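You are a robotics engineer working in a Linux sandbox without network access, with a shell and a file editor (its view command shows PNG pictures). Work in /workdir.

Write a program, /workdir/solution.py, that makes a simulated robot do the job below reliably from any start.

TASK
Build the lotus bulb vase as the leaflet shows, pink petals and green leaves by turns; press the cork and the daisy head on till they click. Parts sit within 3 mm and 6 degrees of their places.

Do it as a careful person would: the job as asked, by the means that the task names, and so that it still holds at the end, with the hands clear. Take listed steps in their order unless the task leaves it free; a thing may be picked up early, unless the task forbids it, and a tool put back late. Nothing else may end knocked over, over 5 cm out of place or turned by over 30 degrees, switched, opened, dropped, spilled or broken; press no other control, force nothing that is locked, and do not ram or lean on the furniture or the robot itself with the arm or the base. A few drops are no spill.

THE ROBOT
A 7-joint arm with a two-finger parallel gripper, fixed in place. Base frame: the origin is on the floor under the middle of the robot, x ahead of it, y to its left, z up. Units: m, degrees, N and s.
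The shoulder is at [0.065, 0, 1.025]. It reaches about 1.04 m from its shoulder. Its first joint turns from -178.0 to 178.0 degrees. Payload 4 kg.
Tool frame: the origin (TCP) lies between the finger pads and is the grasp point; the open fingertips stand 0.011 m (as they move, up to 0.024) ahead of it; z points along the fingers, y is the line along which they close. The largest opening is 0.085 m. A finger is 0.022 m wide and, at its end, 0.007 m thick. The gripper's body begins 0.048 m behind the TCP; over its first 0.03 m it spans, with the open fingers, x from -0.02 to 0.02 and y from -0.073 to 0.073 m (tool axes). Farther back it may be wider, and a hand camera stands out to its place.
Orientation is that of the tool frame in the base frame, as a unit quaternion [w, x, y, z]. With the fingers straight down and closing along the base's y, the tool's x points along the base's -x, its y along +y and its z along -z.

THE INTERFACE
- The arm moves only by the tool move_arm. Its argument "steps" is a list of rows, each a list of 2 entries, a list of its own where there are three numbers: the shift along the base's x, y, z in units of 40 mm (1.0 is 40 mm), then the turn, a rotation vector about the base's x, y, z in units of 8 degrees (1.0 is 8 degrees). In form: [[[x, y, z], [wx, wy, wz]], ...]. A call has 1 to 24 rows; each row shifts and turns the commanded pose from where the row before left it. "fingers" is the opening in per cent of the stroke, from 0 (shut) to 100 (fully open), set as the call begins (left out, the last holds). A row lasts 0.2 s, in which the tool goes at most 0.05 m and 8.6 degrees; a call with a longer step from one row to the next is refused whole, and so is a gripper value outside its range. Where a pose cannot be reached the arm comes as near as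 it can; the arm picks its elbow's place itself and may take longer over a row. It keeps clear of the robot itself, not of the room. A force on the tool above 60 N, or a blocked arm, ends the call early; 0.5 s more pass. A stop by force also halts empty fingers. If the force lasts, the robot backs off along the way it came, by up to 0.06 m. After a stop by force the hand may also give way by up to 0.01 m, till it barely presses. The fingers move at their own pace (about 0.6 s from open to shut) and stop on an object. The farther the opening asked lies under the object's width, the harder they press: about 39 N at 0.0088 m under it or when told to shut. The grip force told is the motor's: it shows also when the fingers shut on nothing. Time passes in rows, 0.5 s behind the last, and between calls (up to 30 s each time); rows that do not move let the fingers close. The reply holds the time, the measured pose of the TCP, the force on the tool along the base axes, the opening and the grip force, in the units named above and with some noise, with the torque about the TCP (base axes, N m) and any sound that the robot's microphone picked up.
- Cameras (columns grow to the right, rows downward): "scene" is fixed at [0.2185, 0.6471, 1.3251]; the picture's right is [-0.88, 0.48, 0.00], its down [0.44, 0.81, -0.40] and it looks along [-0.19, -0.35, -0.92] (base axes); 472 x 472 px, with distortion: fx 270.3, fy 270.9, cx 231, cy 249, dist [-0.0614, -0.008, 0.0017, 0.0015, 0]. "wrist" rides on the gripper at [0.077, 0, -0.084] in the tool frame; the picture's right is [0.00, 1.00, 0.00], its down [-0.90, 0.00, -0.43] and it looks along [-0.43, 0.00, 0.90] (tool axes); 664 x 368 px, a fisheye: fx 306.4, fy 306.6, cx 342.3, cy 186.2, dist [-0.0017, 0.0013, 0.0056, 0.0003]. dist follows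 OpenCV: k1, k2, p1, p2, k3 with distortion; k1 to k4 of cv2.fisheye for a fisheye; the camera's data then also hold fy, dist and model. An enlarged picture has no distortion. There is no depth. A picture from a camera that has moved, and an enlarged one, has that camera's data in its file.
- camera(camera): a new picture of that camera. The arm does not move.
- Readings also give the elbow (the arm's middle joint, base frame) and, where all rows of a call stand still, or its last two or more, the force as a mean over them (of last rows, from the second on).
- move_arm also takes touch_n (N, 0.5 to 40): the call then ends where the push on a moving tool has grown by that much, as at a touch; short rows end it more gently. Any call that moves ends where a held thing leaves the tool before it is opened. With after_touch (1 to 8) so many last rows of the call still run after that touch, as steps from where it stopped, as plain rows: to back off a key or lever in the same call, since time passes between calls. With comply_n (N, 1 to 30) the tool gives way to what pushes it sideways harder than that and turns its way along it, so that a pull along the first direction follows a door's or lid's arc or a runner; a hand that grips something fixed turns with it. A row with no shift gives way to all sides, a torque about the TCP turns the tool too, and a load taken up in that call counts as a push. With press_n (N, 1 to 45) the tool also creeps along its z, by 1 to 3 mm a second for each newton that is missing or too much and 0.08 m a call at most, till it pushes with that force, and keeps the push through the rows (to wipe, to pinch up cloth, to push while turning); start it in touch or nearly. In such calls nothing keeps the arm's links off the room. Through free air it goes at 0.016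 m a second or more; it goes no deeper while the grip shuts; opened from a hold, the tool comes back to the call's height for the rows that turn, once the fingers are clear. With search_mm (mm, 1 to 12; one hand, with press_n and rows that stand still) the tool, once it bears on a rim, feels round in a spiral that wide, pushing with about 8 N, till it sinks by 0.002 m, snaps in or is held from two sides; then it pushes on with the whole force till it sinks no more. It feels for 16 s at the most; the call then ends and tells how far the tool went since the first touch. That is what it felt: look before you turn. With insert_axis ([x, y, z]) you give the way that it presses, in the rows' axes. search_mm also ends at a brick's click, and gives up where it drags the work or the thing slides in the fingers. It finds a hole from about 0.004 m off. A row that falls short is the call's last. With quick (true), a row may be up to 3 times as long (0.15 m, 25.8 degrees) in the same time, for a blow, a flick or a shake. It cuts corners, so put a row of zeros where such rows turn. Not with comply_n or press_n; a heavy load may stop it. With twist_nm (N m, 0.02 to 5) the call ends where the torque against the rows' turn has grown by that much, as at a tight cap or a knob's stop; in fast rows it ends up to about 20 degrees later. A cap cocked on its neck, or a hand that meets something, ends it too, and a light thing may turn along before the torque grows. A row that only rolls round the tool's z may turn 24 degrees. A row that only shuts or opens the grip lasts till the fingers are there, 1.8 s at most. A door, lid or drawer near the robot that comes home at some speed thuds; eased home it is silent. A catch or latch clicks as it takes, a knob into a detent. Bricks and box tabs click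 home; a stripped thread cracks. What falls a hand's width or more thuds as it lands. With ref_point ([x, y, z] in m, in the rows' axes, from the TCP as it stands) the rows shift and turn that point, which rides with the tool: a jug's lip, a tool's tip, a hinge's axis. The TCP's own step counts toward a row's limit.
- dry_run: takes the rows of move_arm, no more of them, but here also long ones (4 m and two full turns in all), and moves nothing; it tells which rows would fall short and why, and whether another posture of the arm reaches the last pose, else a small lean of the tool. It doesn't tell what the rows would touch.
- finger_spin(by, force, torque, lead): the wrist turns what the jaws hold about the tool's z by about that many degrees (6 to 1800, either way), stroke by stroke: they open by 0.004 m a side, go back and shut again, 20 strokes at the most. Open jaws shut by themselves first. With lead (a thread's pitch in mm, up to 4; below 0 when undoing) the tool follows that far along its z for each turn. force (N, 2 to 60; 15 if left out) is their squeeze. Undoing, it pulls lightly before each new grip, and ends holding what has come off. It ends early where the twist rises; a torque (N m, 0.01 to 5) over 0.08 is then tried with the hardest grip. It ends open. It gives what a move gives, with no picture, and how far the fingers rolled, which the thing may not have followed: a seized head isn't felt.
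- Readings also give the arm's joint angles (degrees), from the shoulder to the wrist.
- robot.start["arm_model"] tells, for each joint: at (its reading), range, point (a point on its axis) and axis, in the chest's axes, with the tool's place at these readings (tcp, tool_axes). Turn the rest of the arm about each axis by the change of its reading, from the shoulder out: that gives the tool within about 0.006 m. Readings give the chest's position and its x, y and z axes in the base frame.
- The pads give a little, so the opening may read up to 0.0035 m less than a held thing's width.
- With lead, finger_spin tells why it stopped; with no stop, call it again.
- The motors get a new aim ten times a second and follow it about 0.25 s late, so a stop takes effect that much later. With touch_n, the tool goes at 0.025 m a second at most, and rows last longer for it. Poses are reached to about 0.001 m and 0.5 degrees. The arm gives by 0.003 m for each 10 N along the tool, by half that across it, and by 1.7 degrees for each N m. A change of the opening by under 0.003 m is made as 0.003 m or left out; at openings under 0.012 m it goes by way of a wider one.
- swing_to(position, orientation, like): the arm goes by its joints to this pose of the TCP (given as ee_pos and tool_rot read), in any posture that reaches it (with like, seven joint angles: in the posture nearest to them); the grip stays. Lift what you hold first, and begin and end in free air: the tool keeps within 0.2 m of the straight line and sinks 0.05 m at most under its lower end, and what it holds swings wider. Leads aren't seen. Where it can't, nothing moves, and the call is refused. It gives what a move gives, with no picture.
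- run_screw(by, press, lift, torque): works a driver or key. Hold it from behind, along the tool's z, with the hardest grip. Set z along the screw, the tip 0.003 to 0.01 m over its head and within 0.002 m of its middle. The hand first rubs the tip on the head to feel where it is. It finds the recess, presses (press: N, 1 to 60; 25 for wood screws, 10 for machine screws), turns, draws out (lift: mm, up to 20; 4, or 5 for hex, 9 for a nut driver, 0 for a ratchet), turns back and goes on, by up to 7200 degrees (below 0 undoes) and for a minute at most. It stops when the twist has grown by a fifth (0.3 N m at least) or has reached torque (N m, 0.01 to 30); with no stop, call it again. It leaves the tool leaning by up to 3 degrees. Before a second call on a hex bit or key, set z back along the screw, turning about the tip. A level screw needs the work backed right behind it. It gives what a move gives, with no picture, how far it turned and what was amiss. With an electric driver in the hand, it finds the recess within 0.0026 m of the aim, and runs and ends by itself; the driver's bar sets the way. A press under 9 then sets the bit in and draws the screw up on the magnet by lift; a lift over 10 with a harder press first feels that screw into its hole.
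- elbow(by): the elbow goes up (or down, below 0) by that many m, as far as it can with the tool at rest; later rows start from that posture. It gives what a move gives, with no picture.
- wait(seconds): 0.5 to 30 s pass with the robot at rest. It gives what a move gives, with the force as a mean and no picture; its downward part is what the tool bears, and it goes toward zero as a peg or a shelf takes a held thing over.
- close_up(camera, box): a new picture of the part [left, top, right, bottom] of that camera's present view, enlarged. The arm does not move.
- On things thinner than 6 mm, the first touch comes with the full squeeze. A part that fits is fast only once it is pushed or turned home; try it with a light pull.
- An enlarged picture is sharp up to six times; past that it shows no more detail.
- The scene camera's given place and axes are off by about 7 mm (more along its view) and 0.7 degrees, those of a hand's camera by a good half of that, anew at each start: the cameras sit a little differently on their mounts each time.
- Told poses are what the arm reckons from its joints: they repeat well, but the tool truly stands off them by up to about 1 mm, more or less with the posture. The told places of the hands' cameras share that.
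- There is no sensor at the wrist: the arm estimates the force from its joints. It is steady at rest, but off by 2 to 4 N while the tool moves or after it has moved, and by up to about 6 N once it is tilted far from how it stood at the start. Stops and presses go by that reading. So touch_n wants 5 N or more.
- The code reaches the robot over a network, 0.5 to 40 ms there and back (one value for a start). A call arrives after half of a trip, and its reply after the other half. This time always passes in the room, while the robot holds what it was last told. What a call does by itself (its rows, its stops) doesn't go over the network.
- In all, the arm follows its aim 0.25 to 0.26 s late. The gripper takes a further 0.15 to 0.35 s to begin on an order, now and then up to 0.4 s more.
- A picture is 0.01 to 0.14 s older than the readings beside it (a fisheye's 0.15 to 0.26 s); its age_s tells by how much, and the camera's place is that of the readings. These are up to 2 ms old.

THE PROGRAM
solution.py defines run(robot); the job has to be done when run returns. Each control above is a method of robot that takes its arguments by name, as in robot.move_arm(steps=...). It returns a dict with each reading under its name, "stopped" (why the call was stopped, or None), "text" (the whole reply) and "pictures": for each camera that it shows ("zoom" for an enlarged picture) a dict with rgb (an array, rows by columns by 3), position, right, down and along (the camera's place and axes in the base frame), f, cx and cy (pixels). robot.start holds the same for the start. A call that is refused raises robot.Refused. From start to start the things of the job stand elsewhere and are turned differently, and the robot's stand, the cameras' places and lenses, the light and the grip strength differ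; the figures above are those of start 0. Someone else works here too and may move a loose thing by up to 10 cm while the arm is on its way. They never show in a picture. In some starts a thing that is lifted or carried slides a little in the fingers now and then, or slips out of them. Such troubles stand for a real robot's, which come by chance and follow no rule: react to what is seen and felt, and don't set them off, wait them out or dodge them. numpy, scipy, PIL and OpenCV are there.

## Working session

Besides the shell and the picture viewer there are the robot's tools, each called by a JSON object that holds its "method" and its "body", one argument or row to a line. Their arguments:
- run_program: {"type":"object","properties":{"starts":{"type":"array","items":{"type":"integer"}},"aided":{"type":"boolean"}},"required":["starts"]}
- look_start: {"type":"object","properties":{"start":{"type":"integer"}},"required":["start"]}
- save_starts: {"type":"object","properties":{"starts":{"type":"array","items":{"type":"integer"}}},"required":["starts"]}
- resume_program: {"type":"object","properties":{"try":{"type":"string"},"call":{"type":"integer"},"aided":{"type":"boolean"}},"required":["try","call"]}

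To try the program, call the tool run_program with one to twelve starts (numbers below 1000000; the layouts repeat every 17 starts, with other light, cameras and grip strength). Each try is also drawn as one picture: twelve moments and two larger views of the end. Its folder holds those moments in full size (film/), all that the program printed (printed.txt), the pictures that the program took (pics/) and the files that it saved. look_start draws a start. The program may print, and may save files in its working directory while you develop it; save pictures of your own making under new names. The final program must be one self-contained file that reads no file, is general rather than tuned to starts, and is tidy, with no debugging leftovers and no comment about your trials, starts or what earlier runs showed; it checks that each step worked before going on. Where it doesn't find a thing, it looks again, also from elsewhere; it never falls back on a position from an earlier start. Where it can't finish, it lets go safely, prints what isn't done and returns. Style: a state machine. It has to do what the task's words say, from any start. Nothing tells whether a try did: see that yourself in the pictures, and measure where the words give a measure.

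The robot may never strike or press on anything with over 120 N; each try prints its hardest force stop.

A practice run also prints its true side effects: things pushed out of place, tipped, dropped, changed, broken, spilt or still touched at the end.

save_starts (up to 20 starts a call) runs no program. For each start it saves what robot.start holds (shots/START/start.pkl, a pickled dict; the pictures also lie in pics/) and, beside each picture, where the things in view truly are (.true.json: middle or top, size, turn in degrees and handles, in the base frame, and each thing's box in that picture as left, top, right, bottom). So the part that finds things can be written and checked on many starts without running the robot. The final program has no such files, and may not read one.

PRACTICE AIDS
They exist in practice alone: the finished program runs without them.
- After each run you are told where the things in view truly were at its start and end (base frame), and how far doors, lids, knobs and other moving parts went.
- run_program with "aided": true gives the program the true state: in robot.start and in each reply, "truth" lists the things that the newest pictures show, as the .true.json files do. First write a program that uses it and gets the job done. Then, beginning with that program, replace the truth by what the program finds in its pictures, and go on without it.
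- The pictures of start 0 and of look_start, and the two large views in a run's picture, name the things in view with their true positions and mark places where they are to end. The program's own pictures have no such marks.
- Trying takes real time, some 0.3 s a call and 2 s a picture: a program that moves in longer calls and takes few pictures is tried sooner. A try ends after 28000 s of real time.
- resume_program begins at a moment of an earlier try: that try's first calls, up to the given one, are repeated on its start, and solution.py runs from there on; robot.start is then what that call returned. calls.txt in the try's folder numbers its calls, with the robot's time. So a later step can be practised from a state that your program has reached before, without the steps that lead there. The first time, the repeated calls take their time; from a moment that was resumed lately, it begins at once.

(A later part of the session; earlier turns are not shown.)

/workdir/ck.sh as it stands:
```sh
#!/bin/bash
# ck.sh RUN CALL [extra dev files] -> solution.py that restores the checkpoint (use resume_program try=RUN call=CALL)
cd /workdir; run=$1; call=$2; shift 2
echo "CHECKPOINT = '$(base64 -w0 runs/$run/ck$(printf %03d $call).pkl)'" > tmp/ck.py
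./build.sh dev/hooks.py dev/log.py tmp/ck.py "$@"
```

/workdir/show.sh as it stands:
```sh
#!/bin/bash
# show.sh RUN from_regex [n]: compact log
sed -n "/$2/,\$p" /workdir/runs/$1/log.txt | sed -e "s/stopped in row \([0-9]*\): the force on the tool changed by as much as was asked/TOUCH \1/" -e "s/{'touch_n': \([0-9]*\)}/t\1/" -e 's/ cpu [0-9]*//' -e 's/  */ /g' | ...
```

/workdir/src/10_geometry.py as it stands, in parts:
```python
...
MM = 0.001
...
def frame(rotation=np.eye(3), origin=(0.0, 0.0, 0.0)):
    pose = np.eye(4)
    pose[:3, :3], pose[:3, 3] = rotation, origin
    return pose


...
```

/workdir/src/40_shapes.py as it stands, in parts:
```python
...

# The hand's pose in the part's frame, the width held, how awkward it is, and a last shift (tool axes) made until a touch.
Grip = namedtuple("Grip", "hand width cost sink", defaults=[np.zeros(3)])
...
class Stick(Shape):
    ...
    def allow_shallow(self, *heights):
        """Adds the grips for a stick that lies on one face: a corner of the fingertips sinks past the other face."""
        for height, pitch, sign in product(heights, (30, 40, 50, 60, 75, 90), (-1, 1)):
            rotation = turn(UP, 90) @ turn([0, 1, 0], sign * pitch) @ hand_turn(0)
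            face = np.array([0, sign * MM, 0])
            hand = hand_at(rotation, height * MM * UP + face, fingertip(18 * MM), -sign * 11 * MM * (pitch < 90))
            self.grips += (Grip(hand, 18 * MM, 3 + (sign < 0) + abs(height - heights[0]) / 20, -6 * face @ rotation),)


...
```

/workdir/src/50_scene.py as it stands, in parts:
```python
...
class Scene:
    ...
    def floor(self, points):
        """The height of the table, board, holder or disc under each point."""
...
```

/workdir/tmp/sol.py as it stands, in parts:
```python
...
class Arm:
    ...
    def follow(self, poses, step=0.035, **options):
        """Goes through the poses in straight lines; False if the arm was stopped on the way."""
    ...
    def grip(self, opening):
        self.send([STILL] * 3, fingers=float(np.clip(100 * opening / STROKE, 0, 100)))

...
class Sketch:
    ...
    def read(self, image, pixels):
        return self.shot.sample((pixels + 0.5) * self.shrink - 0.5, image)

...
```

```bash
cd /workdir && cat src/70*; cat dev/hooks.py dev/log.py
```

```text
# --------------------------------------------------------------------------------------- job

# What a part is fitted to, its seats in that thing's frame, how far it slides in, how far short of the seat it may
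# be let go, how far aside it is held so that the camera sees past it, whether it clicks, and the push (N) that gets it on.
Fitting = namedtuple("Fitting", "base seats entry spare aside clicks force", defaults=[0.0, 0.0, False, 0.0])

FITTINGS = {
    "large ring": Fitting("disc", [frame(origin=4 * MM * UP)], 8 * MM, spare=0.5 * MM),
    "bulb": Fitting("disc", [frame(origin=-2 * MM * UP)], 10 * MM),
    "small ring": Fitting("bulb", [frame(origin=79.5 * MM * UP)], 34 * MM, spare=0.7 * MM),
    "cork": Fitting("bulb", [frame(origin=100 * MM * UP)], 10 * MM, spare=MM, aside=0.015, clicks=True),
    "petal": Fitting("disc", DISC.seats[0::2], Disc.SLOT_DEPTH),
    "leaf": Fitting("disc", DISC.seats[1::2], Disc.SLOT_DEPTH),
    "stem": Fitting("cork", [frame(origin=4 * MM * UP)], 18 * MM),
    "daisy": Fitting("stem", [frame(origin=70 * MM * UP)], 8 * MM, spare=3 * MM, aside=0.03, clicks=True, force=35.0),
}


class Job:
    """The state machine.  Each state is a method that returns the next state, or None at the end.

    survey -> choose -> (locate) -> approach -> grasp -> carry -> insert -> release -> check -> (press) -> accept -> choose
    A part that can't be fitted as it lies is first taken to a stopover, and from there taken anew.
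    After a setback `recover` goes on with back_out or stand_back, and with give_up when its patience is used up.
    """
    HOVER, SQUEEZE, PRESS, PATIENCE = 14 * MM, 9 * MM, 53.0, 12
    OFFSETS = np.array(list(product(np.linspace(-3, 3, 21), repeat=2))) * MM

    def __init__(self, robot):
        self.arm = Arm(robot)
        self.camera, self.scene = Camera(self.arm), Scene(table=self.arm.pose[2, 3] - 0.2)
        self.planner = Planner(self.arm, self.camera, self.scene)
        self.lookout = Lookout(self.planner)
        self.seated, self.setbacks = {}, Counter()
        self.part = self.plan = self.held = None

    # ---- what is where

    @property
    def fitting(self):
        return FITTINGS[self.part.name]

    def waiting(self):
        return [part for part in self.scene.parts if part not in self.seated]

    def free_seats(self, name):
        fitting = FITTINGS[name]
        base = next(thing for thing in [self.scene.disc] + self.scene.parts if thing.name == fitting.base)
        taken = [berth.seat for part, berth in self.seated.items() if part.name == name]
        return [Berth(base, local, fitting.entry, fitting.spare, seat) for seat, local in enumerate(fitting.seats) if seat not in taken]

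    def stopovers(self):
        return self.planner.free_slots(self.part) + self.planner.resting_places(self.part)

    def nearest_seat(self, pose):
        return min(self.free_seats(self.part.name), key=lambda berth: length(origin(berth.pose) - origin(pose)))

    def in_seat(self):
        """Whether the part sits in a seat; one that has to click may still stand a little proud."""
        seat, pose = self.nearest_seat(self.part.pose).pose, self.part.pose
        distance, angle = gap(self.part.shape.twin(seat, pose), pose)
        return distance < (7 * MM if self.fitting.clicks else 3 * MM) and angle < 6.5

    @staticmethod
    def likely_poses(shape, seat):
        """The ways in which a part may sit in its seat: sticks and the stem have play, and lean."""
        if isinstance(shape, Stick):
            return [seat @ frame(turn([1, 0, 0], lean)) for lean in (-4, 4, 0)]
        return [seat] + [seat @ frame(turn(heading(way), 2.5)) for way in range(0, 360, 60) if shape is STEM]

    def move_along(self, thing, pose):
        """Gives a thing a new pose, and with it everything that is fitted to it."""
        for part, berth in self.seated.items():
            if berth.base is thing:
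                self.move_along(part, pose @ inverse(thing.pose) @ part.pose)
        thing.pose = pose

    def sight(self, berth):
        """Measures the thing that a berth is on, and before it those that it stands on, from where the hand is."""
        scene, base = self.scene, berth.base
        if base in self.seated:
            self.sight(self.seated[base])
            if base.shape is STEM:
                guesses, slack = [base.pose] + self.likely_poses(STEM, self.seated[base].pose), (0.3, 0.3, 0.3, 2, 2, 0.1)
            else:
                guesses, slack = [base.pose], (0.5, 0.5, 0.5, 0.3, 0.3, 0.1)
            shown, _, pose = self.lookout.measure(base, guesses, slack)
        elif scene.free_mouths(base):
            slots, screen = Slots(scene.free_mouths(base)), scene.screen(base)
            shot = self.camera.zoom(origin(base.pose if base is scene.disc else berth.pose), 0.07)
            if len(shot.outline(slots, base.pose, screen)[0]) < 15:
                return
            pose, shown = fit(slots, base.pose, [shot], (2, 2, 0.3, 0.1, 0.1, 1), screen=screen, reaches=(3, 2, 1, 0.5, 0.3))
        else:
            return
        if shown < 0.4:
            raise Setback(f"the {base.name} is not where it was")
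        self.move_along(base, pose)

    def target(self):
        return self.part.shape.twin(self.plan.berth.pose, self.plan.release @ self.held)

    def hand_for(self, short, aside=(0, 0)):
        """The hand's pose that holds the part this far short of its berth."""
        way = axis_of(self.target()) if self.plan.berth.entry else UP
        return shifted(self.target() @ frame(origin=[*aside, 0]), short * way) @ inverse(self.held)

    def offset(self):
        """Where the held part is, seen from its berth."""
        return origin(inverse(self.target()) @ self.arm.pose @ self.held)

    def holding(self):
        return self.held is not None and self.arm.opening > self.plan.grip.width - self.SQUEEZE + 2.5 * MM

    def hold_on(self):
        if not self.holding():
            raise Setback(f"the {self.part.name} slipped out")

    def replan(self, seats, stopovers):
        """Chooses anew where to take the held part."""
        self.plan = self.planner.plan(self.part, seats, stopovers, Grip(inverse(self.held), self.plan.grip.width, 0.0))

    def bring(self, hand):
        self.planner.travel(hand, (self.part,), place_balls(self.held, self.part.shape.balls))

    # ---- states

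    def survey(self):
        self.arm.raise_elbow()
        self.lookout.survey()
        return self.choose

    def choose(self):
        waiting = self.waiting()
        if not waiting:
            return self.leave
        alike = [part for part in waiting if part.name == waiting[0].name]
        self.part = min(alike, key=lambda part: (part.last is None, part.pose is None))
        self.arm.clicked = False
        return self.approach if self.part.pose is not None else self.locate

    def locate(self):
        part, guesses = self.part, []
        if part.last is not None:
            seat = self.nearest_seat(part.last).pose
            near = length(origin(seat) - origin(part.last)) < self.fitting.entry + 0.025
            guesses = self.likely_poses(part.shape, seat) + [part.last] if near else [part.last]
        self.lookout.search(part, guesses)
        return self.accept if self.in_seat() else self.approach

    def approach(self):
        part, planner = self.part, self.planner
        for _ in range(4):
            plan = planner.plan(part, self.free_seats(part.name), self.stopovers)
            self.arm.grip(plan.opening)
            planner.travel(along(plan.hand, -planner.BACK_OFF))
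            if not self.lookout.confirm(part):
                planner.failed.append(plan.hand)
                raise Setback(f"the {part.name} is not where it was")
            hand = part.shape.twin(part.pose, plan.hand @ inverse(plan.grip.hand)) @ plan.grip.hand
            distance, angle = gap(hand, plan.hand)
            if distance < 8 * MM and angle < 10 and np.isfinite(planner.effort(hand[None], (plan.opening,), (part,), least=-MM)[0]):
                self.plan = plan._replace(hand=hand)
                return self.grasp
        raise Setback(f"the {part.name} looks different each time")

    def grasp(self):
        arm, part, hand, grip = self.arm, self.part, self.plan.hand, self.plan.grip
        arm.follow([along(hand, -0.035), along(hand, -0.022)], step=0.01)
        arm.follow([along(hand, -3 * MM)], step=4 * MM, touch_n=7)
        if not arm.stopped:
            arm.settle(along(hand, -3 * MM), -axis_of(hand), 0.5 * MM)
            arm.follow([hand], step=1.5 * MM, touch_n=7)
        if gap(arm.pose, hand)[0] > 2 * MM:
            self.planner.failed.append(hand)
            raise Setback(f"the fingers met something on the way to the {part.name}")
        if grip.sink.any():
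            arm.follow([hand @ frame(origin=grip.sink)], step=MM, touch_n=8)
        arm.grip(grip.width - self.SQUEEZE)
        if abs(arm.opening - grip.width + MM) > 4 * MM:
            self.planner.failed.append(hand)
            raise Setback(f"the fingers missed the {part.name}")
        held = inverse(arm.pose) @ part.pose
        self.held = shifted(held, [0, -place(held, origin(grip.hand)[2] * UP)[1], 0])
        arm.clicked = False
        way = axis_of(part.pose) if tilt_of(part.pose) < 30 else UP
        if not arm.follow([shifted(arm.aim, 0.024 * way)], step=4 * MM):
            raise Setback(f"the {part.name} did not come along")
        return self.carry

    def carry(self):
        arm, part, berth = self.arm, self.part, self.plan.berth
        self.hold_on()
        hover = self.hand_for(berth.entry + self.HOVER)
        self.bring(shifted(hover, -self.fitting.aside * unit(hover[:3, 0] * [1, 1, 0])))
        merit, _, pose = self.lookout.measure_held(part, self.held)
        self.hold_on()
        if merit < 0.4:
            raise Setback(f"the {part.name} does not show in the fingers")
        part.pose, self.held = pose, inverse(arm.pose) @ pose
        self.sight(berth)
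        if np.isinf(self.planner.effort(self.hand_for(berth.spare)[None], (arm.opening,), (part,), least=-2.5 * MM)[0]):
            raise Setback(f"the {part.name} has turned in the fingers")
        return self.insert if berth.entry else self.set_down

    def set_down(self):
        self.arm.follow([self.hand_for(6 * MM)], step=5 * MM)
        self.arm.follow([self.hand_for(-MM)], step=1.5 * MM, touch_n=5)
        return self.release

    def insert(self):
        """Lowers the part into its berth; where it meets the rim, tries the likeliest spot that is left."""
        arm, berth, back = self.arm, self.plan.berth, axis_of(self.target())
        spread = np.array([0.6 if isinstance(self.part.shape, Stick) else 1.0, 1.0]) * MM
        chances = np.exp(-0.5 * length(self.OFFSETS / spread) ** 2)
        arm.follow([self.hand_for(berth.entry + 7 * MM)], step=5 * MM)
        for _ in range(8):
            aside = self.OFFSETS[chances.argmax()]
            above = self.hand_for(berth.entry + 2 * MM, aside)
            arm.follow([shifted(above, 3.9 * MM * back), above], step=1.5 * MM)
            arm.settle(above, back, 0.25 * MM, origin(self.held))
            self.lower(aside)
            if arm.clicked or self.offset()[2] < berth.spare + 2.5 * MM:
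                return self.straighten if berth.base.shape is STEM else self.release
            miss = (self.OFFSETS - self.offset()[:2]) * spread / MM ** 2
            chances *= 1 - 0.9 * np.exp(-length(miss / 0.65) ** 2)
            if self.offset()[2] < berth.entry - 2.3 * MM:
                chances *= np.exp(-length(miss) ** 2)
            arm.follow([shifted(arm.aim, (berth.entry + 4 * MM - self.offset()[2]) * back)], step=2 * MM)
        raise Setback(f"the {self.part.name} does not go in")

    def lower(self, aside):
        """Lowers the part until it touches, and on with a little more force while it is stuck part way in."""
        berth = self.plan.berth
        for force in (5, 6, 8):
            self.arm.follow([self.hand_for(min(berth.spare, MM) - 2.5 * MM, aside)], step=MM, touch_n=force)
            self.hold_on()
            if not berth.spare + MM < self.offset()[2] < berth.entry - 2.3 * MM:
                break
        if self.fitting.force and not self.arm.clicked:
            self.arm.push(-axis_of(self.target()), self.fitting.force, self.offset()[2] + 4 * MM)
            self.hold_on()

    def straighten(self):
        """Stands the stem upright by the head that is now on it."""
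        stem, short = self.plan.berth.base, self.offset()[2]
        stem.pose = level(stem.pose)
        self.arm.follow([self.hand_for(short)], step=0.7 * MM)
        self.arm.follow([shifted(self.arm.aim, origin(self.hand_for(short)) - origin(self.arm.pose))], step=0.7 * MM)
        return self.release

    def release(self):
        self.let_go()
        if self.plan.berth.seat is None:
            self.setbacks[self.part] += 1
            return self.approach if self.setbacks[self.part] <= self.PATIENCE else self.give_up
        return self.check

    def let_go(self):
        arm = self.arm
        if self.held is not None:
            self.part.pose, self.held = arm.pose @ self.held, None
        arm.grip(self.plan.grip.width + self.planner.LET_GO)
        arm.follow([along(arm.aim, -0.01)], step=4 * MM)
        arm.follow([along(arm.aim, 0.01 - self.planner.BACK_OFF)], step=0.012)

    def check(self):
        part, berth = self.part, self.nearest_seat(self.part.pose)
        self.arm.grip(self.plan.grip.width + 0.02)
        if self.fitting.clicks:
            seats = [part.pose, part.shape.twin(berth.pose, part.pose)]
        else:
            self.sight(berth)
            seats = self.likely_poses(part.shape, part.shape.twin(berth.pose, part.pose))
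        guesses = [along(seat, proud * MM) for proud in (0, 3, 6, 10) for seat in seats]
        merit, _, part.pose = self.lookout.measure(part, guesses, (0.7, 0.7, 1.5, 2, 2, 3))
        if merit < 0.45 or not self.in_seat():
            raise Setback(f"the {part.name} does not sit as it should")
        return self.accept

    def accept(self):
        if self.fitting.clicks and not self.arm.clicked:
            return self.press
        self.seated[self.part] = self.nearest_seat(self.part.pose)
        return self.choose

    def press(self):
        """Presses on the part's top with shut fingers."""
        arm, part, planner = self.arm, self.part, self.planner
        top = place(part.pose, part.shape.profile[-1, 1] * UP)
        hands = np.array([hand_at(hand_turn(yaw), top, fingertip(0) + 3 * MM) for yaw in range(0, 360, 15)])
        hand = hands[np.argmin(planner.effort(hands, (0,)) + np.abs(arm.posture(hands)[4] - arm.joints[6]) / 1000)]
        planner.travel(along(hand, -0.03))
        arm.grip(0)
        arm.follow([along(hand, -0.012), hand], step=4 * MM)
        arm.settle(hand, UP, 0.3 * MM, fingertip(0) * UP)
        arm.push(-UP, self.PRESS, 16 * MM)
        arm.follow([along(hand, -planner.BACK_OFF)], step=0.01)
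        if not arm.clicked:
            raise Setback(f"the {part.name} did not click")
        return self.check

    def leave(self):
        if self.scene.disc.pose is not None:
            self.lookout.overview(azimuth(origin(self.scene.disc.pose) - self.arm.shoulder))

    # ---- setbacks

    def recover(self, state, trouble):
        print(f"Setback: {trouble}")
        self.setbacks[self.part] += self.PATIENCE // 2 if isinstance(trouble, Lost) else 1
        if state in (self.give_up, self.leave):
            return self.leave if state == self.give_up else None
        if self.setbacks[self.part] > self.PATIENCE:
            return self.give_up
        if self.part is None:
            return self.survey
        return self.back_out if self.holding() else self.stand_back

    def back_out(self):
        """Draws the held part back, and chooses anew where to take it."""
        pose = self.arm.pose @ self.held
        self.arm.follow([shifted(self.arm.aim, 0.012 * (axis_of(pose) if tilt_of(pose) < 30 else UP))], step=4 * MM)
        self.planner.failed.append(self.plan.release)
        self.replan(self.free_seats(self.part.name), self.stopovers)
        return self.carry

    def stand_back(self):
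        """Takes the empty hand out of the way, to look for the part again."""
        arm, part = self.arm, self.part
        if self.held is not None:
            part.pose, self.held = self.scene.dropped(part.shape, arm.pose @ self.held), None
        arm.grip(arm.opening + 8 * MM)
        arm.follow([along(arm.aim, -0.03)], step=0.006)
        arm.grip(max(arm.opening, 0.04))
        part.forget()
        return self.locate

    def give_up(self):
        """Sets down what the hand still holds."""
        if self.holding():
            with suppress(Setback):
                self.replan([], lambda: self.planner.resting_places(self.part))
                self.bring(self.hand_for(self.HOVER))
            self.arm.follow([shifted(self.arm.aim, (self.scene.table - self.arm.aim[2, 3]) * UP)], step=3 * MM, touch_n=6)
            self.let_go()
        return self.leave


def run(robot):
    job = Job(robot)
    state = job.survey
    while state is not None:
        try:
            state = state()
        except Exception as trouble:  # whatever goes wrong, the hand has to end clear and empty
            state = job.recover(state, trouble)
    missing = [part.name for part in job.waiting()]
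    print("Not done: " + ", ".join(missing) + "." if missing else "The vase is built.")


# ---- dev hooks
import pickle, sys
np.set_printoptions(precision=2, suppress=True, linewidth=200)
_N = [0]
def _plain(o):
    return dict(rgb=o.rgb, fisheye=o.fisheye, focal=o.focal, centre=o.centre, hand=o.hand, opening=o.opening, mount=o.camera.mount,
                lens={k: v for k, v in o.camera.lens.items()} if o.fisheye else None)
_init = Shot.__init__
def _new(self, camera, picture):
    _init(self, camera, picture); _N[0] += 1; self.n = _N[0]
    d = _plain(self); d['rgb'] = cv2.imencode('.png', self.rgb)[1]
    if d['lens']: d['lens']['rgb'] = d['lens']['rgb'].shape
    pickle.dump(d, open('shot%03d.pkl' % self.n, 'wb'))
Shot.__init__ = _new
def overlay(shot, items, name):
    im = shot.rgb[:, :, ::-1].copy()
    for shape, pose in items:
        for u in shot.project(place(pose, shot.outline(shape, pose)[0])):
            cv2.circle(im, tuple(np.round(u * 16).astype(int).tolist()), 14, (255, 255, 0), -1, cv2.LINE_AA, 4)
    cv2.imwrite('o%03d_%s.jpg' % (shot.n, name), im)

import time as _time, re as _re, functools as _ft
_LOG = open('log.txt', 'w'); _J = [None]; _C = [0]
def L(*a):
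    print(*a, file=_LOG, flush=True)
class _Spy:
    def __init__(s, r): s.r = r
    def __getattr__(s, k):
        f = getattr(s.r, k)
        if k in ('start', 'Refused'): return f
        def g(**kw):
            _C[0] += 1
            r = f(**kw)
            if k == 'move_arm':
                opts = {a: b for a, b in kw.items() if a not in ('steps', 'insert_axis')}
                extra = [l for l in r['text'].split('\n') if not _re.match(r'(time|ee_pos|tool_rot|ft_force|torque|grip_width|grasp_force|joint angles|elbow|chest|joints allow|mean force|stopped)', l)]
                if r['stopped'] or extra or set(opts) - {'fingers'} or r['grasp_force'] > 5 and opts or abs(r['ft_force'][2]) > 8:
                    L('     #%d' % _C[0], len(kw['steps']), opts, 'z%.1f' % (r['ee_pos'][2] * 1000), 'F', r['ft_force'], 'w%.1f' % (r['grip_width'] * 1000), r['grasp_force'], '|', (r['stopped'] or '').split(';')[0], '|', ' '.join(extra)[:260])
            return r
        return g
def _wrap(cls, name, post):
    f = getattr(cls, name)
    @_ft.wraps(f)
    def g(self, *a, **k):
        r = f(self, *a, **k); post(self, r, *a, **k); return r
    setattr(cls, name, g)
def _d(a, b):
    m = inverse(a) @ b
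    return '%s mm %s deg' % (np.round(origin(m) * 1000, 2), np.round(np.degrees(turn_of(m[:3, :3])), 1))
_last = [None]
_wrap(Camera, 'enlarge', lambda s, r, *a, **k: _last.__setitem__(0, r))
def _post_measure(s, r, part, guesses, *a, **k):
    L('   measure', part.name, '%.2f/%.2f' % (r.merit, r.support), _d(guesses[0], r.pose), 'shot', _last[0].n); overlay(_last[0], [(part.shape, r.pose)], part.name.replace(' ', ''))
_wrap(Lookout, 'measure', _post_measure)
def _post_held(s, r, part, held):
    _post_measure(s, r, part, [s.arm.pose @ held]); pickle.dump((part.name, held, inverse(s.arm.pose) @ r.pose), open('held%03d.pkl' % _last[0].n, 'wb'))
_wrap(Lookout, 'measure_held', _post_held)
_conf0 = Lookout.confirm
def _conf(s, part):
    old = part.shape.middle(part.pose); r = _conf0(s, part)
    L('   confirm', part.name, r, '%.2f/%.2f' % _M[0][:2], '%s tilt %.1f moved %s' % (np.round(part.shape.middle(part.pose) * 1000, 1), tilt_of(part.pose), np.round((part.shape.middle(part.pose) - old) * 1000, 1)), 'shot', _last[0].n)
    overlay(_last[0], [(part.shape, part.pose)], 'c_' + part.name.replace(' ', ''))
    return r
Lookout.confirm = _conf
_M = [None, None]
_wrap(Lookout, 'match', lambda s, r, part, shots, *a, **k: (_M.__setitem__(0, r), _M.__setitem__(1, shots)))
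def _post_study(s, r, part, guesses):
    m = _M[0]
    L('   study', part.name, r, '%.2f/%.2f' % m[:2], np.round(part.shape.middle(m.pose) * 1000, 1), 'axis az %.0f tilt %.1f' % (azimuth(axis_of(m.pose)), tilt_of(m.pose)), 'x tilt %.1f' % between(m.pose[:3, 0], UP), 'sunk %.1f' % (s.scene.sunk(part.shape, m.pose) * 1000), 'from', np.round(part.shape.middle(guesses[0]) * 1000), 'shots', [q.n for q in _M[1]], 'cpu %.0f' % _time.process_time())
    for q in _M[1]: overlay(q, [(part.shape, m.pose)], 's_' + part.name.replace(' ', ''))
_wrap(Lookout, 'study', _post_study)
_wrap(Lookout, 'enter', lambda s, r, *a: L('   missing', [p.name for p in s.scene.parts if p.pose is None]))
_wrap(Planner, 'plan', lambda s, r, part, *a, **k: L('   plan w%.0f cost %.2f lean %.0f->%.0f roll %.0f->%.0f final %s' % (r.grip.width * 1000, r.grip.cost, -1 if r.hand is None else between(-axis_of(r.hand), UP), between(-axis_of(r.release), UP), s.arm.posture(r.release if r.hand is None else r.hand)[4], s.arm.posture(r.release)[4], (r.berth.base.name, r.berth.seat)), np.round(origin(r.grip.hand) * 1000, 1), 'pitch %.0f' % between(-axis_of(r.grip.hand), UP), 'open %.0f' % (r.opening * 1000), 'cpu %.0f' % _time.process_time()))
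_fit0 = fit
def fit(shape, guess, *a, **k):
    r = _fit0(shape, guess, *a, **k)
    if isinstance(shape, Slots): L('   disc %.2f' % r[1], _d(guess, r[0]), 'shot', _last[0].n)
    return r
def _state(job):
    sc = job.scene; things = [sc.disc, sc.leaflet] + sc.boards + sc.parts
    return dict(things=[{k: v for k, v in vars(t).items() if k != 'shape'} for t in things], table=sc.table, mount=job.camera.mount, white=job.lookout.white,
                seated={sc.parts.index(p): s.seat for p, s in job.seated.items()}, shoulder=job.arm.shoulder, links=job.arm.links, aim=job.arm.aim, n=_N[0], call=_C[0], lens=job.camera.lens)
def _restore(job, d):
    sc = job.scene
    for t, v in zip([sc.disc, sc.leaflet] + sc.boards + sc.parts, d['things']):
        vars(t).update(v)
        if t.last is not None and t.last.shape == (3,): t.last = frame(origin=t.last) if t.pose is None else None
    sc.table = d['table']; job.camera.mount = d['mount']; job.lookout.white = d['white']; job.seated = {}
    for i, s in d['seated'].items(): job.seated[sc.parts[i]] = next(b for b in job.free_seats(sc.parts[i].name) if b.seat == s)
    job.arm.aim = d['aim']; _N[0] = d['n']; _C[0] = d['call'] + 1
def _logged(name):
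    f = getattr(Job, name)
    @_ft.wraps(f)
    def g(self, *a):
        L('%s %s #%d cpu %.0f' % (name.upper(), self.part.name if self.part else '', _C[0], _time.process_time()), *a[1:])
        if name == 'recover':
            print(_C[0], end=' ')
            if not isinstance(a[1], Setback): import traceback; print(''.join(traceback.format_exception(a[1])[-4:]))
        if name in ('choose', 'locate'):
            d = _state(self); d['lens'] = dict(d['lens'], rgb=np.zeros(d['lens']['rgb'].shape[:2] + (0,))); pickle.dump(d, open('ck%03d.pkl' % _C[0], 'wb'))
            if len(self.seated) >= globals().get('STOP_AFTER', 99): return None
        if name in ('release', 'recover') and self.plan is not None and self.held is not None: L('   short %.2f' % (self.offset()[2] * 1000))
        _J[0] = self
        r = f(self, *a)
        if name == 'check': L('   off', _d(self.part.shape.twin(self.nearest_seat(self.part.pose).pose, self.part.pose), self.part.pose))
        return r
    setattr(Job, name, g)
for _n in 'survey choose locate approach grasp carry set_down insert press straighten release check leave recover back_out stand_back give_up'.split():
    if hasattr(Job, _n): _logged(_n)
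_run0 = run
def run(robot):
    if 'CHECKPOINT' in globals():
        import base64; d = pickle.loads(base64.b64decode(CHECKPOINT))
        def _ainit(s, r):
            s.robot = r; s.clicked = False; s.shoulder = d['shoulder']; s.links = d['links']; s.take(r.wait(seconds=.5)); s.aim = s.pose
        def _cinit(s, arm): s.arm = arm; s.lens = d['lens']
        Arm.__init__ = _ainit; Camera.__init__ = _cinit
        def _survey(self): _restore(self, d); return self.choose
        Job.survey = _survey
    _run0(_Spy(robot)); print('calls', _C[0], 'shots', _N[0], 'cpu %.0f' % _time.process_time())

_follow0 = Arm.follow
def _follow(self, poses, **k):
    r = _follow0(self, poses, **k); j = _J[0]
    if 'touch_n' in k and j and j.held is not None and j.plan.berth.entry:
        L('       at', np.round(j.offset() * 1000, 1), 'aim', np.round(origin(inverse(j.target()) @ poses[-1] @ j.held)[:2] * 1000, 1))
    return r
Arm.follow = _follow
```

```bash
cd /workdir && cat dev/t_pinch.py; ls runs | tail -12; tail -30 runs/033*/log.txt | cut -c1-200; cat ins.py; cat dev/off.py
```

```text
def run(robot):
    np.set_printoptions(precision=1, suppress=True)
    arm = Arm.__new__(Arm); arm.robot = robot; arm.clicked = False; arm.take(robot.wait(seconds=.5)); arm.aim = arm.pose
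    P = arm.pose; floor = P[2, 3] - fingertip(.032); spot = np.r_[origin(P)[:2], floor]
    def G():
        r = robot.wait(seconds=.5); arm.take(r); return 'z%.1f F%.0f w%.1f g%.0f' % (r['ee_pos'][2] * 1000, r['ft_force'][2], r['grip_width'] * 1000, r['grasp_force'])
    arm.follow([shifted(P, 8 * MM * UP)], step=4 * MM)
    for pitch, roll, press, w in [(0, 0, 1, 14), (0, 0, 12, 14), (0, 0, 20, 14), (8, 0, 6, 14), (-8, 0, 6, 14), (25, 0, 6, 14), (-25, 0, 6, 14), (-25, 0, 14, 14), (0, 2, 6, 14), (0, -2, 6, 14), (0, 0, 6, 0)]:
        R = hand_turn(hand_yaw(P)) @ turn([0, 1, 0], pitch) @ turn([1, 0, 0], roll)
        low = 11 * MM * np.sign(-R[2, 0]) * (pitch != 0)
        H = hand_at(R, spot, fingertip(.024), low)
        arm.grip(.024); arm.follow([shifted(H, 6 * MM * UP)], step=4 * MM); arm.settle(shifted(H, 4 * MM * UP), UP, .4 * MM)
        arm.follow([shifted(H, -press * MM * UP / 1.5)], step=2 * MM)
        a = G(); h = (arm.pose[2, 3] - H[2, 3]) * 1000; arm.grip(w * MM); b = G()
        got = arm.opening > .0165
        arm.send([[[0, 0, (press / 1.5 + 6) / 5 / 40], [0, 0, 0]]] * 5 + [STILL]); c = G()
        print(pitch, roll, press, '| %.1f' % h, a, '|', b, '|', c)
        if arm.opening > .0165:
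            robot.close_up(camera='wrist', box=[270, 195, 420, 345])
            arm.send([[[0, 0, -5.5 / 3 / 40], [0, 0, 0]]] * 3 + [STILL]); arm.grip(.024)
        arm.aim = arm.pose; arm.follow([shifted(arm.pose, 5 * MM * UP)], step=4 * MM)
026_start11
027_start11
027_start4
027_start9
028_start11
028_start4
028_start9
029_start4
030_start11
031_start11
032_start11
033_start11
# ins.py RUN...: one line per insertion
import sys,re
for run in sys.argv[1:]:
    print('==',run); out=''
    for l in open(f'/workdir/runs/{run}/log.txt'):
        l=re.sub(r'\[ +','[',re.sub(' +',' ',l.strip()))
        if l.startswith('CARRY'): out+='\n'+l.split('#')[0][6:]+lean; seen=False
        elif l.startswith('plan'): lean=l.split()[5]
        elif l.startswith('measure') and out and not seen and 'seen' in dir(): seen=True; m=re.search(r'(\S+/\S+) (\[.*?\]).*shot (\d+)',l); out+=f' #{m[3]} {m[1]} {m[2]}:'
        elif l.startswith('at '): out+=' '+re.sub(r'\] aim \[','|',l[3:])
        elif l.startswith('RECOVER'): out+=' FAIL '+l.split(' ',5)[-1][-30:]
        elif l.startswith('measure'): last=re.search(r'(\S+/\S+)',l)[1]
        elif l.startswith('off'): out+=' => '+last+l[3:].replace(' mm','').replace(' deg','')
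    print(out.strip())
# offline helpers: load saved shots as Shot objects
import sys, glob, pickle, types, time
src = ''.join(open(f).read() for f in sorted(glob.glob('/workdir/src/*.py')))
open('/workdir/tmp/sol.py', 'w').write(src); sys.path.insert(0, '/workdir/tmp')
from sol import *
import sol
np.set_printoptions(precision=2, suppress=True, linewidth=200)
class FakeCam(Camera):
    def __init__(s, mount): s.mount = mount; s.lens = None
def load(run, mount=None, which=None):
    cam = FakeCam(mount); shots = {}
    for f in sorted(glob.glob(run + '/shot*.pkl')):
        n = int(f[-7:-4])
        d = pickle.load(open(f, 'rb'))
        if d['lens']: cam.lens = d['lens']
        if which is not None and n not in which: continue
        s = Shot.__new__(Shot); s.rgb = cv2.imdecode(d['rgb'], 1); s.n = n
        s.camera = cam if mount is not None else FakeCam(d['mount']); s.camera.lens = cam.lens
        s.image = cv2.GaussianBlur(s.rgb.astype(np.float32), (0, 0), 0.9); s.size = np.array(s.rgb.shape[1::-1])
        for k in ('fisheye', 'focal', 'centre', 'hand', 'opening'): setattr(s, k, d[k])
        s.extra = d; s.mask = None; s.echoes = []; shots[n] = s
    return shots
def draw(shot, items, im=None, col=(255, 255, 0), screen=None):
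    im = shot.rgb[:, :, ::-1].copy() if im is None else im
    for shape, pose in items:
        for u in shot.project(place(pose, shot.outline(shape, pose, screen)[0])):
            cv2.circle(im, tuple(np.round(u * 16).astype(int).tolist()), 12, col, -1, cv2.LINE_AA, 4)
    return im
def mont(ims, cols, size, out='/workdir/tmp/m.png', labels=None):
    ims = [np.clip(a, 0, 255).astype(np.uint8) for a in ims]; ims = [a if a.ndim == 3 else cv2.cvtColor(a, cv2.COLOR_GRAY2BGR) for a in ims]
    ims = [cv2.resize(a, None, fx=size / max(a.shape[:2]), fy=size / max(a.shape[:2]), interpolation=cv2.INTER_AREA) for a in ims]
    H = max(a.shape[0] for a in ims); W = max(a.shape[1] for a in ims); M = np.zeros(((len(ims) + cols - 1) // cols * H, cols * W, 3), np.uint8)
    for i, a in enumerate(ims):
        if labels: cv2.putText(a, str(labels[i]), (4, 14), 0, .5, (255, 0, 255), 1)
        M[i // cols * H:i // cols * H + a.shape[0], i % cols * W:i % cols * W + a.shape[1]] = a
    cv2.imwrite(out, M)
def scene_at(run, call):
    """Scene, white and checkpoint dict of the last checkpoint at or before a call."""
    f = [f for f in sorted(glob.glob(run + '/ck*.pkl'), key=lambda f: int(f.split('ck')[-1][:-4])) if int(f.split('ck')[-1][:-4]) <= call][-1]
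    d = pickle.load(open(f, 'rb')); sc = Scene(d['table'])
    for t, v in zip([sc.disc, sc.leaflet] + sc.boards + sc.parts, d['things']): vars(t).update(v)
    return sc, d['white'], d
class _R: pass
def job_at(run, call):
    """A Job without a robot, in the state of a checkpoint."""
    r = _R(); r.start = pickle.load(open('/workdir/shots/0/start.pkl', 'rb')); job = Job(r)
    sc, white, d = scene_at(run, call)
    for t, v in zip([job.scene.disc, job.scene.leaflet] + job.scene.boards + job.scene.parts, d['things']): vars(t).update(v)
    job.scene.table = d['table']; job.camera.mount = d['mount']; job.lookout.white = white; job.arm.shoulder = d['shoulder']; job.arm.links = d['links']
    job.arm.aim = job.arm.pose = d['aim']; job.arm.joints[6] = job.arm.posture(d['aim'])[4]
    for i, s in d['seated'].items(): job.seated[job.scene.parts[i]] = next(b for b in job.free_seats(job.scene.parts[i].name) if b.seat == s)
    return jobtail: cannot open 'runs/033*/log.txt' for reading: No such file or directory
```

```bash
cd /workdir && python3 - <<'E'
import re
p='src/40_shapes.py'; s=open(p).read()
s=s.replace("product(heights, (30, 40, 50, 60, 75, 90), (-1, 1))","product(heights, range(30, 81, 10), (-1, 1))").replace("-sign * 11 * MM * (pitch < 90))","-sign * 11 * MM)")
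s=s.replace("-6 * face @ rotation),)","-4.5 * face @ rotation),)")
s=s.replace("# The hand's pose in the part's frame, the width held, how awkward it is, and a last shift (tool axes) made until a touch.","# The hand's pose in the part's frame, the width held, how awkward it is, and a shift (tool axes) that presses it on the floor.")
open(p,'w').write(s)
p='src/70_job.py'; s=open(p).read()
s=s.replace("""            arm.follow([hand @ frame(origin=grip.sink)], step=MM, touch_n=8)
""","""            arm.follow([hand @ frame(origin=grip.sink)], step=MM, touch_n=5)
            arm.follow([arm.pose @ frame(origin=grip.sink)], step=2 * MM)
""")
open(p,'w').write(s)
E
./ck.sh 028_start11 312; ls runs/028_start11 | head -30; sed -n 305,316p runs/028_start11/calls.txt | cut -c1-150
```

```text
calls.txt
ck047.pkl
ck072.pkl
ck098.pkl
ck125.pkl
ck184.pkl
ck198.pkl
ck237.pkl
ck267.pkl
ck312.pkl
ck320.pkl
ck325.pkl
film
film.png
held018.pkl
held024.pkl
held030.pkl
held038.pkl
held050.pkl
held056.pkl
held062.pkl
log.txt
o016_c_largering.jpg
o018_largering.jpg
o021_largering.jpg
o022_c_bulb.jpg
o024_bulb.jpg
o027_bulb.jpg
o028_c_smallring.jpg
o030_smallring.jpg
305 470.5 s move_arm
306 475.0 s move_arm
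307 476.3 s move_arm
308 477.4 s move_arm
309 478.5 s move_arm
310 480.0 s move_arm
311 480.0 s close_up
312 480.1 s close_up
313 484.0 s move_arm
314 485.0 s wait
315 485.0 s close_up
316 489.6 s move_arm
```

{"method": "resume_program", "body": {
  "try": "028_start11",
  "call": 312
}}

```text
start 11: the program ran to its end; ended at 1323 s after 465 calls; force stops 0; side effects: none; picture: runs/034_start11/film.png
truly, at the start (base frame, m): slotted lotus disc middle [0.491, 0.338, 0.774], turned -47.0 degrees; pink craft stick petal middle [0.219, 0.482, 0.812], turned 44.0 degrees; green craft stick leaf middle [0.288, 0.412, 0.801], turned 44.0 degrees; pink craft stick petal middle [0.311, 0.502, 0.812], turned 44.0 degrees; green craft stick leaf middle [0.253, 0.448, 0.801], turned 44.0 degrees; pink craft stick petal middle [0.324, 0.374, 0.812], turned 44.0 degrees; green craft stick leaf middle [0.275, 0.539, 0.801], turned 44.0 degrees; pink craft stick petal middle [0.381, 0.43, 0.812], turned 44.0 degrees; green craft stick leaf middle [0.345, 0.467, 0.801], turned 44.0 degrees; large pearl ring middle [0.523, 0.121, 0.779], turned -45.0 degrees; dabbed bulb middle [0.602, 0.191, 0.825], turned -45.0 degrees; small pearl ring middle [0.572, 0.071, 0.778], turned -45.0 degrees; cork middle [0.673, 0.051, 0.779], turned -107.0 degrees; daisy head middle [0.701, 0.203, 0.771], turned -134.0 degrees; petal board middle [0.299, 0.457, 0.769], turned -46.0 degrees; lotus leaflet middle [0.617, 0.547, 0.893], turned -53.0 degrees
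truly, at the end (base frame, m): slotted lotus disc middle [0.491, 0.338, 0.774], turned -47.0 degrees; pink craft stick petal middle [0.446, 0.295, 0.807], turned -47.0 degrees; green craft stick leaf middle [0.294, 0.419, 0.801], turned 45.0 degrees; pink craft stick petal middle [0.349, 0.53, 0.777], turned 128.0 degrees; green craft stick leaf middle [0.257, 0.456, 0.801], turned 45.0 degrees; pink craft stick petal middle [0.448, 0.384, 0.807], turned 43.0 degrees; green craft stick leaf middle [0.281, 0.546, 0.801], turned 45.0 degrees; pink craft stick petal middle [0.535, 0.292, 0.807], turned 43.0 degrees; green craft stick leaf middle [0.35, 0.476, 0.801], turned 45.0 degrees; large pearl ring middle [0.491, 0.338, 0.784], turned -40.0 degrees; dabbed bulb middle [0.492, 0.339, 0.833], turned -31.0 degrees; small pearl ring middle [0.492, 0.339, 0.857], turned -53.0 degrees; flower stem middle [0.669, 0.156, 0.807], turned -45.0 degrees; cork middle [0.492, 0.339, 0.889], turned -128.0 degrees; daisy head middle [0.705, 0.207, 0.771], turned -135.0 degrees; petal board middle [0.305, 0.465, 0.769], turned -45.0 degrees
342 Setback: the hand did not get where it should (stopped in row 5: the held thing left the tool; the commanded pose is now the measured one)
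372 Setback: the hand did not get where it should (stopped in row 11: the held thing left the tool; the commanded pose is now the measured one)
395 Setback: the fingers missed the petal
506 Setback: the petal does not go in
514 Setback: the petal board is not where it was
580 Setback: the petal does not go in
588 Setback: the petal board is not where it was
655 Setback: the petal does not go in
709 Setback: the petal does not go in
716 Setback: the petal board is not where it was
740 Setback: the petal slipped out
774 Setback: the petal slipped out
Not done: petal, leaf, leaf, leaf, leaf, stem, daisy.
calls 777 shots 116 cpu 61
```

```bash
cd /workdir && ./show.sh 034_start11 LOCATE 110
```

```text
LOCATE petal #313
 study petal True 0.82/0.34 [267.3 495.3 780.5] axis az -55 tilt 96.9 x tilt 82.6 sunk 4.3 from [283. 442. 986.] shots [66, 67, 68]
APPROACH petal #322
 plan w18 cost 3.00 lean 18->10 roll 89->-104 final ('table', None) [ 0. 26.7 37.4] pitch 80 open 32
 confirm petal True 0.83/0.58 [255. 513.8 779.7] tilt 90.0 moved [-12.3 18.6 -0.8] shot 69
 plan w18 cost 4.00 lean 10->10 roll -132->72 final ('table', None) [ 0. 26.7 17.4] pitch 80 open 32
 confirm petal True 1.06/0.89 [255.2 514. 779.7] tilt 90.8 moved [0.2 0.2 0.1] shot 70
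GRASP petal #334
 #336 5 t7 z810.0 F [-2.0, -0.1, 0.7] w32.0 0.1 | | 
 #337 3 t7 z806.0 F [-1.0, 1.0, 0.3] w32.0 0.1 | | 
 #338 5 t5 z803.6 F [0.2, 0.2, 2.6] w32.0 0.2 | | 
 #339 2 {} z803.5 F [-0.7, -2.5, 10.4] w32.0 1.0 | | 
 #340 3 {'fingers': 10.588235294117649} z804.2 F [-1.8, 0.9, 10.0] w17.7 24.0 | | 
CARRY petal #341
 #342 24 {} z907.7 F [0.6, -0.4, -1.8] w9.9 0.1 | stopped in row 5: the held thing left the tool | 
RECOVER petal #342 the hand did not get where it should (stopped in row 5: the held thing left the tool; the commanded pose is now the measured one)
 short -184.99
STAND_BACK petal #342
LOCATE petal #345
 study petal True 1.07/0.61 [230.7 485.8 779.5] axis az 98 tilt 89.9 x tilt 89.8 sunk 0.3 from [250. 482. 785.] shots [71, 72, 73]
APPROACH petal #357
 plan w18 cost 3.00 lean 10->10 roll -157->104 final ('table', None) [ 0. 26.7 37.4] pitch 80 open 32
 confirm petal True 1.09/0.86 [230.3 486.2 779.9] tilt 90.5 moved [-0.3 0.4 0.1] shot 74
GRASP petal #363
 #365 5 t7 z809.0 F [-0.3, -0.4, 1.7] w32.0 0.1 | | 
 #367 2 t7 z806.6 F [-0.3, -0.5, 0.1] w32.0 0.1 | | 
 #368 5 t5 z803.5 F [0.9, -0.9, 2.5] w32.0 0.1 | TOUCH 5 | 
 #369 3 {} z803.2 F [0.5, -3.2, 9.3] w32.0 0.4 | | 
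 #370 3 {'fingers': 10.588235294117649} z804.1 F [1.5, -0.4, 8.8] w17.7 24.2 | | 
CARRY petal #371
 #372 24 {} z907.8 F [-0.8, 0.7, -0.9] w9.5 0.1 | stopped in row 11: the held thing left the tool | heard: thud
RECOVER petal #372 the hand did not get where it should (stopped in row 11: the held thing left the tool; the commanded pose is now the measured one)
 short -339.71
STAND_BACK petal #372
LOCATE petal #375
 study petal True 1.09/0.52 [315.1 423.6 779.7] axis az 147 tilt 90.0 x tilt 92.9 sunk 0.4 from [338. 415. 783.] shots [75, 76, 77]
APPROACH petal #384
 plan w18 cost 4.00 lean 10->10 roll -108->-73 final ('table', None) [ 0. 26.7 17.4] pitch 80 open 32
 confirm petal True 1.10/0.84 [315.1 423.9 780.1] tilt 90.6 moved [0. 0.3 0. ] shot 78
GRASP petal #388
 #390 5 t7 z809.9 F [-0.2, 0.5, 1.6] w31.6 0.0 | | 
 #392 3 t7 z806.8 F [0.3, -0.4, 2.2] w31.6 0.0 | | 
 #393 5 t5 z804.3 F [-1.5, -0.7, 4.2] w31.6 0.0 | | 
 #394 2 {} z804.1 F [-2.2, -2.3, 11.7] w32.0 1.7 | | 
 #395 3 {'fingers': 10.588235294117649} z804.6 F [-3.3, -0.8, 9.8] w8.5 0.0 | | 
RECOVER petal #395 the fingers missed the petal
STAND_BACK petal #395
LOCATE petal #398
 study petal True 1.10/0.73 [319.2 428.6 779.4] axis az 151 tilt 90.0 x tilt 89.2 sunk 0.4 from [315. 424. 780.] shots [79, 80, 81]
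APPROACH petal #407
 plan w18 cost 4.00 lean 10->10 roll -101->-73 final ('table', None) [ 0. 26.7 17.4] pitch 80 open 32
 confirm petal True 1.11/0.86 [319.5 429. 779.9] tilt 90.7 moved [0.3 0.4 0.1] shot 82
GRASP petal #411
 #413 5 t7 z810.9 F [-1.4, 0.5, 0.1] w32.3 0.0 | | 
 #414 3 t7 z806.5 F [-0.7, 0.7, 0.5] w32.3 0.1 | | 
 #415 5 t5 z803.5 F [-1.9, -0.7, 2.8] w32.3 0.1 | | 
 #416 2 {} z803.1 F [-0.6, -0.9, 8.5] w32.6 0.5 | | 
 #417 3 {'fingers': 10.588235294117649} z804.2 F [1.2, 1.1, 8.9] w17.7 27.4 | | 
CARRY petal #418
 measure petal 0.93/0.87 [-1.46 0.11 0.05] mm [ 0.4 3.9 -0.1] deg shot 84
SET_DOWN petal #423
 #425 5 t5 z794.1 F [-1.5, 0.3, 4.4] w17.7 26.9 | | 
RELEASE petal #425
 short -0.41
APPROACH petal #428
 plan w18 cost 3.00 lean 50->40 roll -149->37 final ('petal board', None) [ 0. 24.9 55.4] pitch 40 open 32
 confirm petal True 1.00/0.81 [593.7 2. 770.1] tilt 89.9 moved [ 0.1 1. -0. ] shot 85
GRASP petal #433
 #435 5 t7 z796.6 F [-2.3, 1.9, 1.8] w32.0 0.0 | | 
 #438 3 t7 z795.3 F [-1.1, 1.3, 2.0] w32.0 0.0 | | 
 #439 5 t5 z792.1 F [-2.7, -0.1, 4.2] w32.3 0.1 | | 
 #440 2 {} z791.9 F [-4.2, 0.2, 11.9] w32.3 2.0 | | 
 #441 3 {'fingers': 10.588235294117649} z792.6 F [-3.5, 0.0, 11.9] w18.0 31.8 | | 
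CARRY petal #442
 measure petal 0.43/0.31 [-1.72 -0.39 -2.3 ] mm [0.9 3. 3.1] deg shot 87
 disc 0.43 [ 1.19 -0.57 -0.06] mm [0. 0. 0.4] deg shot 88
INSERT petal #450
 #458 15 t5 z835.5 F [-0.5, 0.4, 1.5] w18.0 32.1 | TOUCH 7 |  at [ 0.4 0.2 10.4] aim [0. 0.]
 #468 15 t5 z835.9 F [-0.9, -0.6, 2.4] w18.0 32.0 | TOUCH 5 |  at [ 0.4 0.2 10.6] aim [ 0. -0.6]
 #473 15 t5 z835.5 F [-0.1, -0.2, 0.8] w18.0 31.3 | TOUCH 6 |  at [ 0. -0.5 10.3] aim [ 0. -0.9]
 #480 15 t5 z835.7 F [0.1, -1.5, 2.1] w18.0 31.9 | TOUCH 4 |  at [ 0.2 1.2 10.5] aim [0. 1.2]
 #485 15 t5 z835.7 F [-0.2, -0.3, 1.7] w18.0 31.5 | TOUCH 6 |  at [ 0.2 -0.8 10.5] aim [ 0. -1.2]
 #490 15 t5 z835.4 F [-1.4, 1.5, 2.1] w18.0 31.6 | TOUCH 6 |  at [-0.1 -1.2 10.2] aim [ 0. -1.5]
 #499 15 t5 z835.6 F [-1.6, -1.1, 2.1] w18.0 32.0 | TOUCH 6 |  at [-0.7 0.7 10.5] aim [-0.6 0.6]
 #505 15 t5 z835.4 F [-0.4, -0.3, 2.4] w18.0 31.4 | TOUCH 5 |  at [-0. 1.6 10.2] aim [0. 1.8]
RECOVER petal #506 the petal does not go in
 short 14.14
BACK_OUT petal #506
 plan w18 cost 0.00 lean -1->40 roll -43->-43 final ('petal board', None) [ 0.1 23.7 56.6] pitch 40 open 18
CARRY petal #507
 measure petal 0.84/0.75 [-2.04 0.09 0.09] mm [ 0.3 1.7 -0.2] deg shot 90
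 disc 0.39 [-1.14 -0.1 -0.05] mm [ 0. -0. -0.1] deg shot 91
RECOVER petal #514 the petal board is not where it was
 short 23.28
BACK_OUT petal #514
 plan w18 cost 0.00 lean -1->41 roll -51->-51 final ('petal board', None) [ 0.4 23.9 56.4] pitch 41 open 18
CARRY petal #515
 measure petal 0.85/0.78 [ 0.1 0.84 -0.48] mm [ 0.6 -0.2 -0.4] deg shot 93
INSERT petal #521
 #525 15 t5 z834.9 F [1.1, 1.8, 2.4] w18.0 31.1 | TOUCH 7 |  at [0.1 0.3 9.6] aim [ 0. -0.]
 #535 15 t5 z835.1 F [1.3, 1.2, 2.0] w18.0 31.5 | TOUCH 7 |  at [-0.5 -0.1 9.8] aim [ 0. -0.6]
 #545 15 t5 z834.8 F [2.6, 1.0, 2.9] w18.0 31.6 | TOUCH 7 |  at [-0.5 -0.9 9.6] aim [ 0. -0.9]
 #554 15 t5 z834.8 F [1.3, 0.7, 2.4] w18.0 31.7 | TOUCH 7 |  at [-0.5 1.2 9.6] aim [-0. 1.2]
 #562 15 t5 z834.9 F [1.2, 2.5, 3.0] w18.0 31.4 | TOUCH 6 |  at [ 0.3 -0.5 9.7] aim [ 0.6 -0.6]
 #565 15 t5 z834.9 F [1.6, 1.2, 2.5] w18.0 31.5 | TOUCH 5 |  at [-0.1 -1.1 9.6] aim [ 0. -1.5]
 #574 15 t5 z834.8 F [-0.1, 0.8, 3.0] w18.0 31.4 | TOUCH 6 |  at [0.2 0.9 9.6] aim [0.3 0.9]
 #579 15 t5 z835.0 F [0.9, 0.7, 1.6] w18.0 31.2 | TOUCH 6 |  at [-0. -1.4 9.7] aim [ 0. -1.8]
RECOVER petal #580 the petal does not go in
 short 13.56
```

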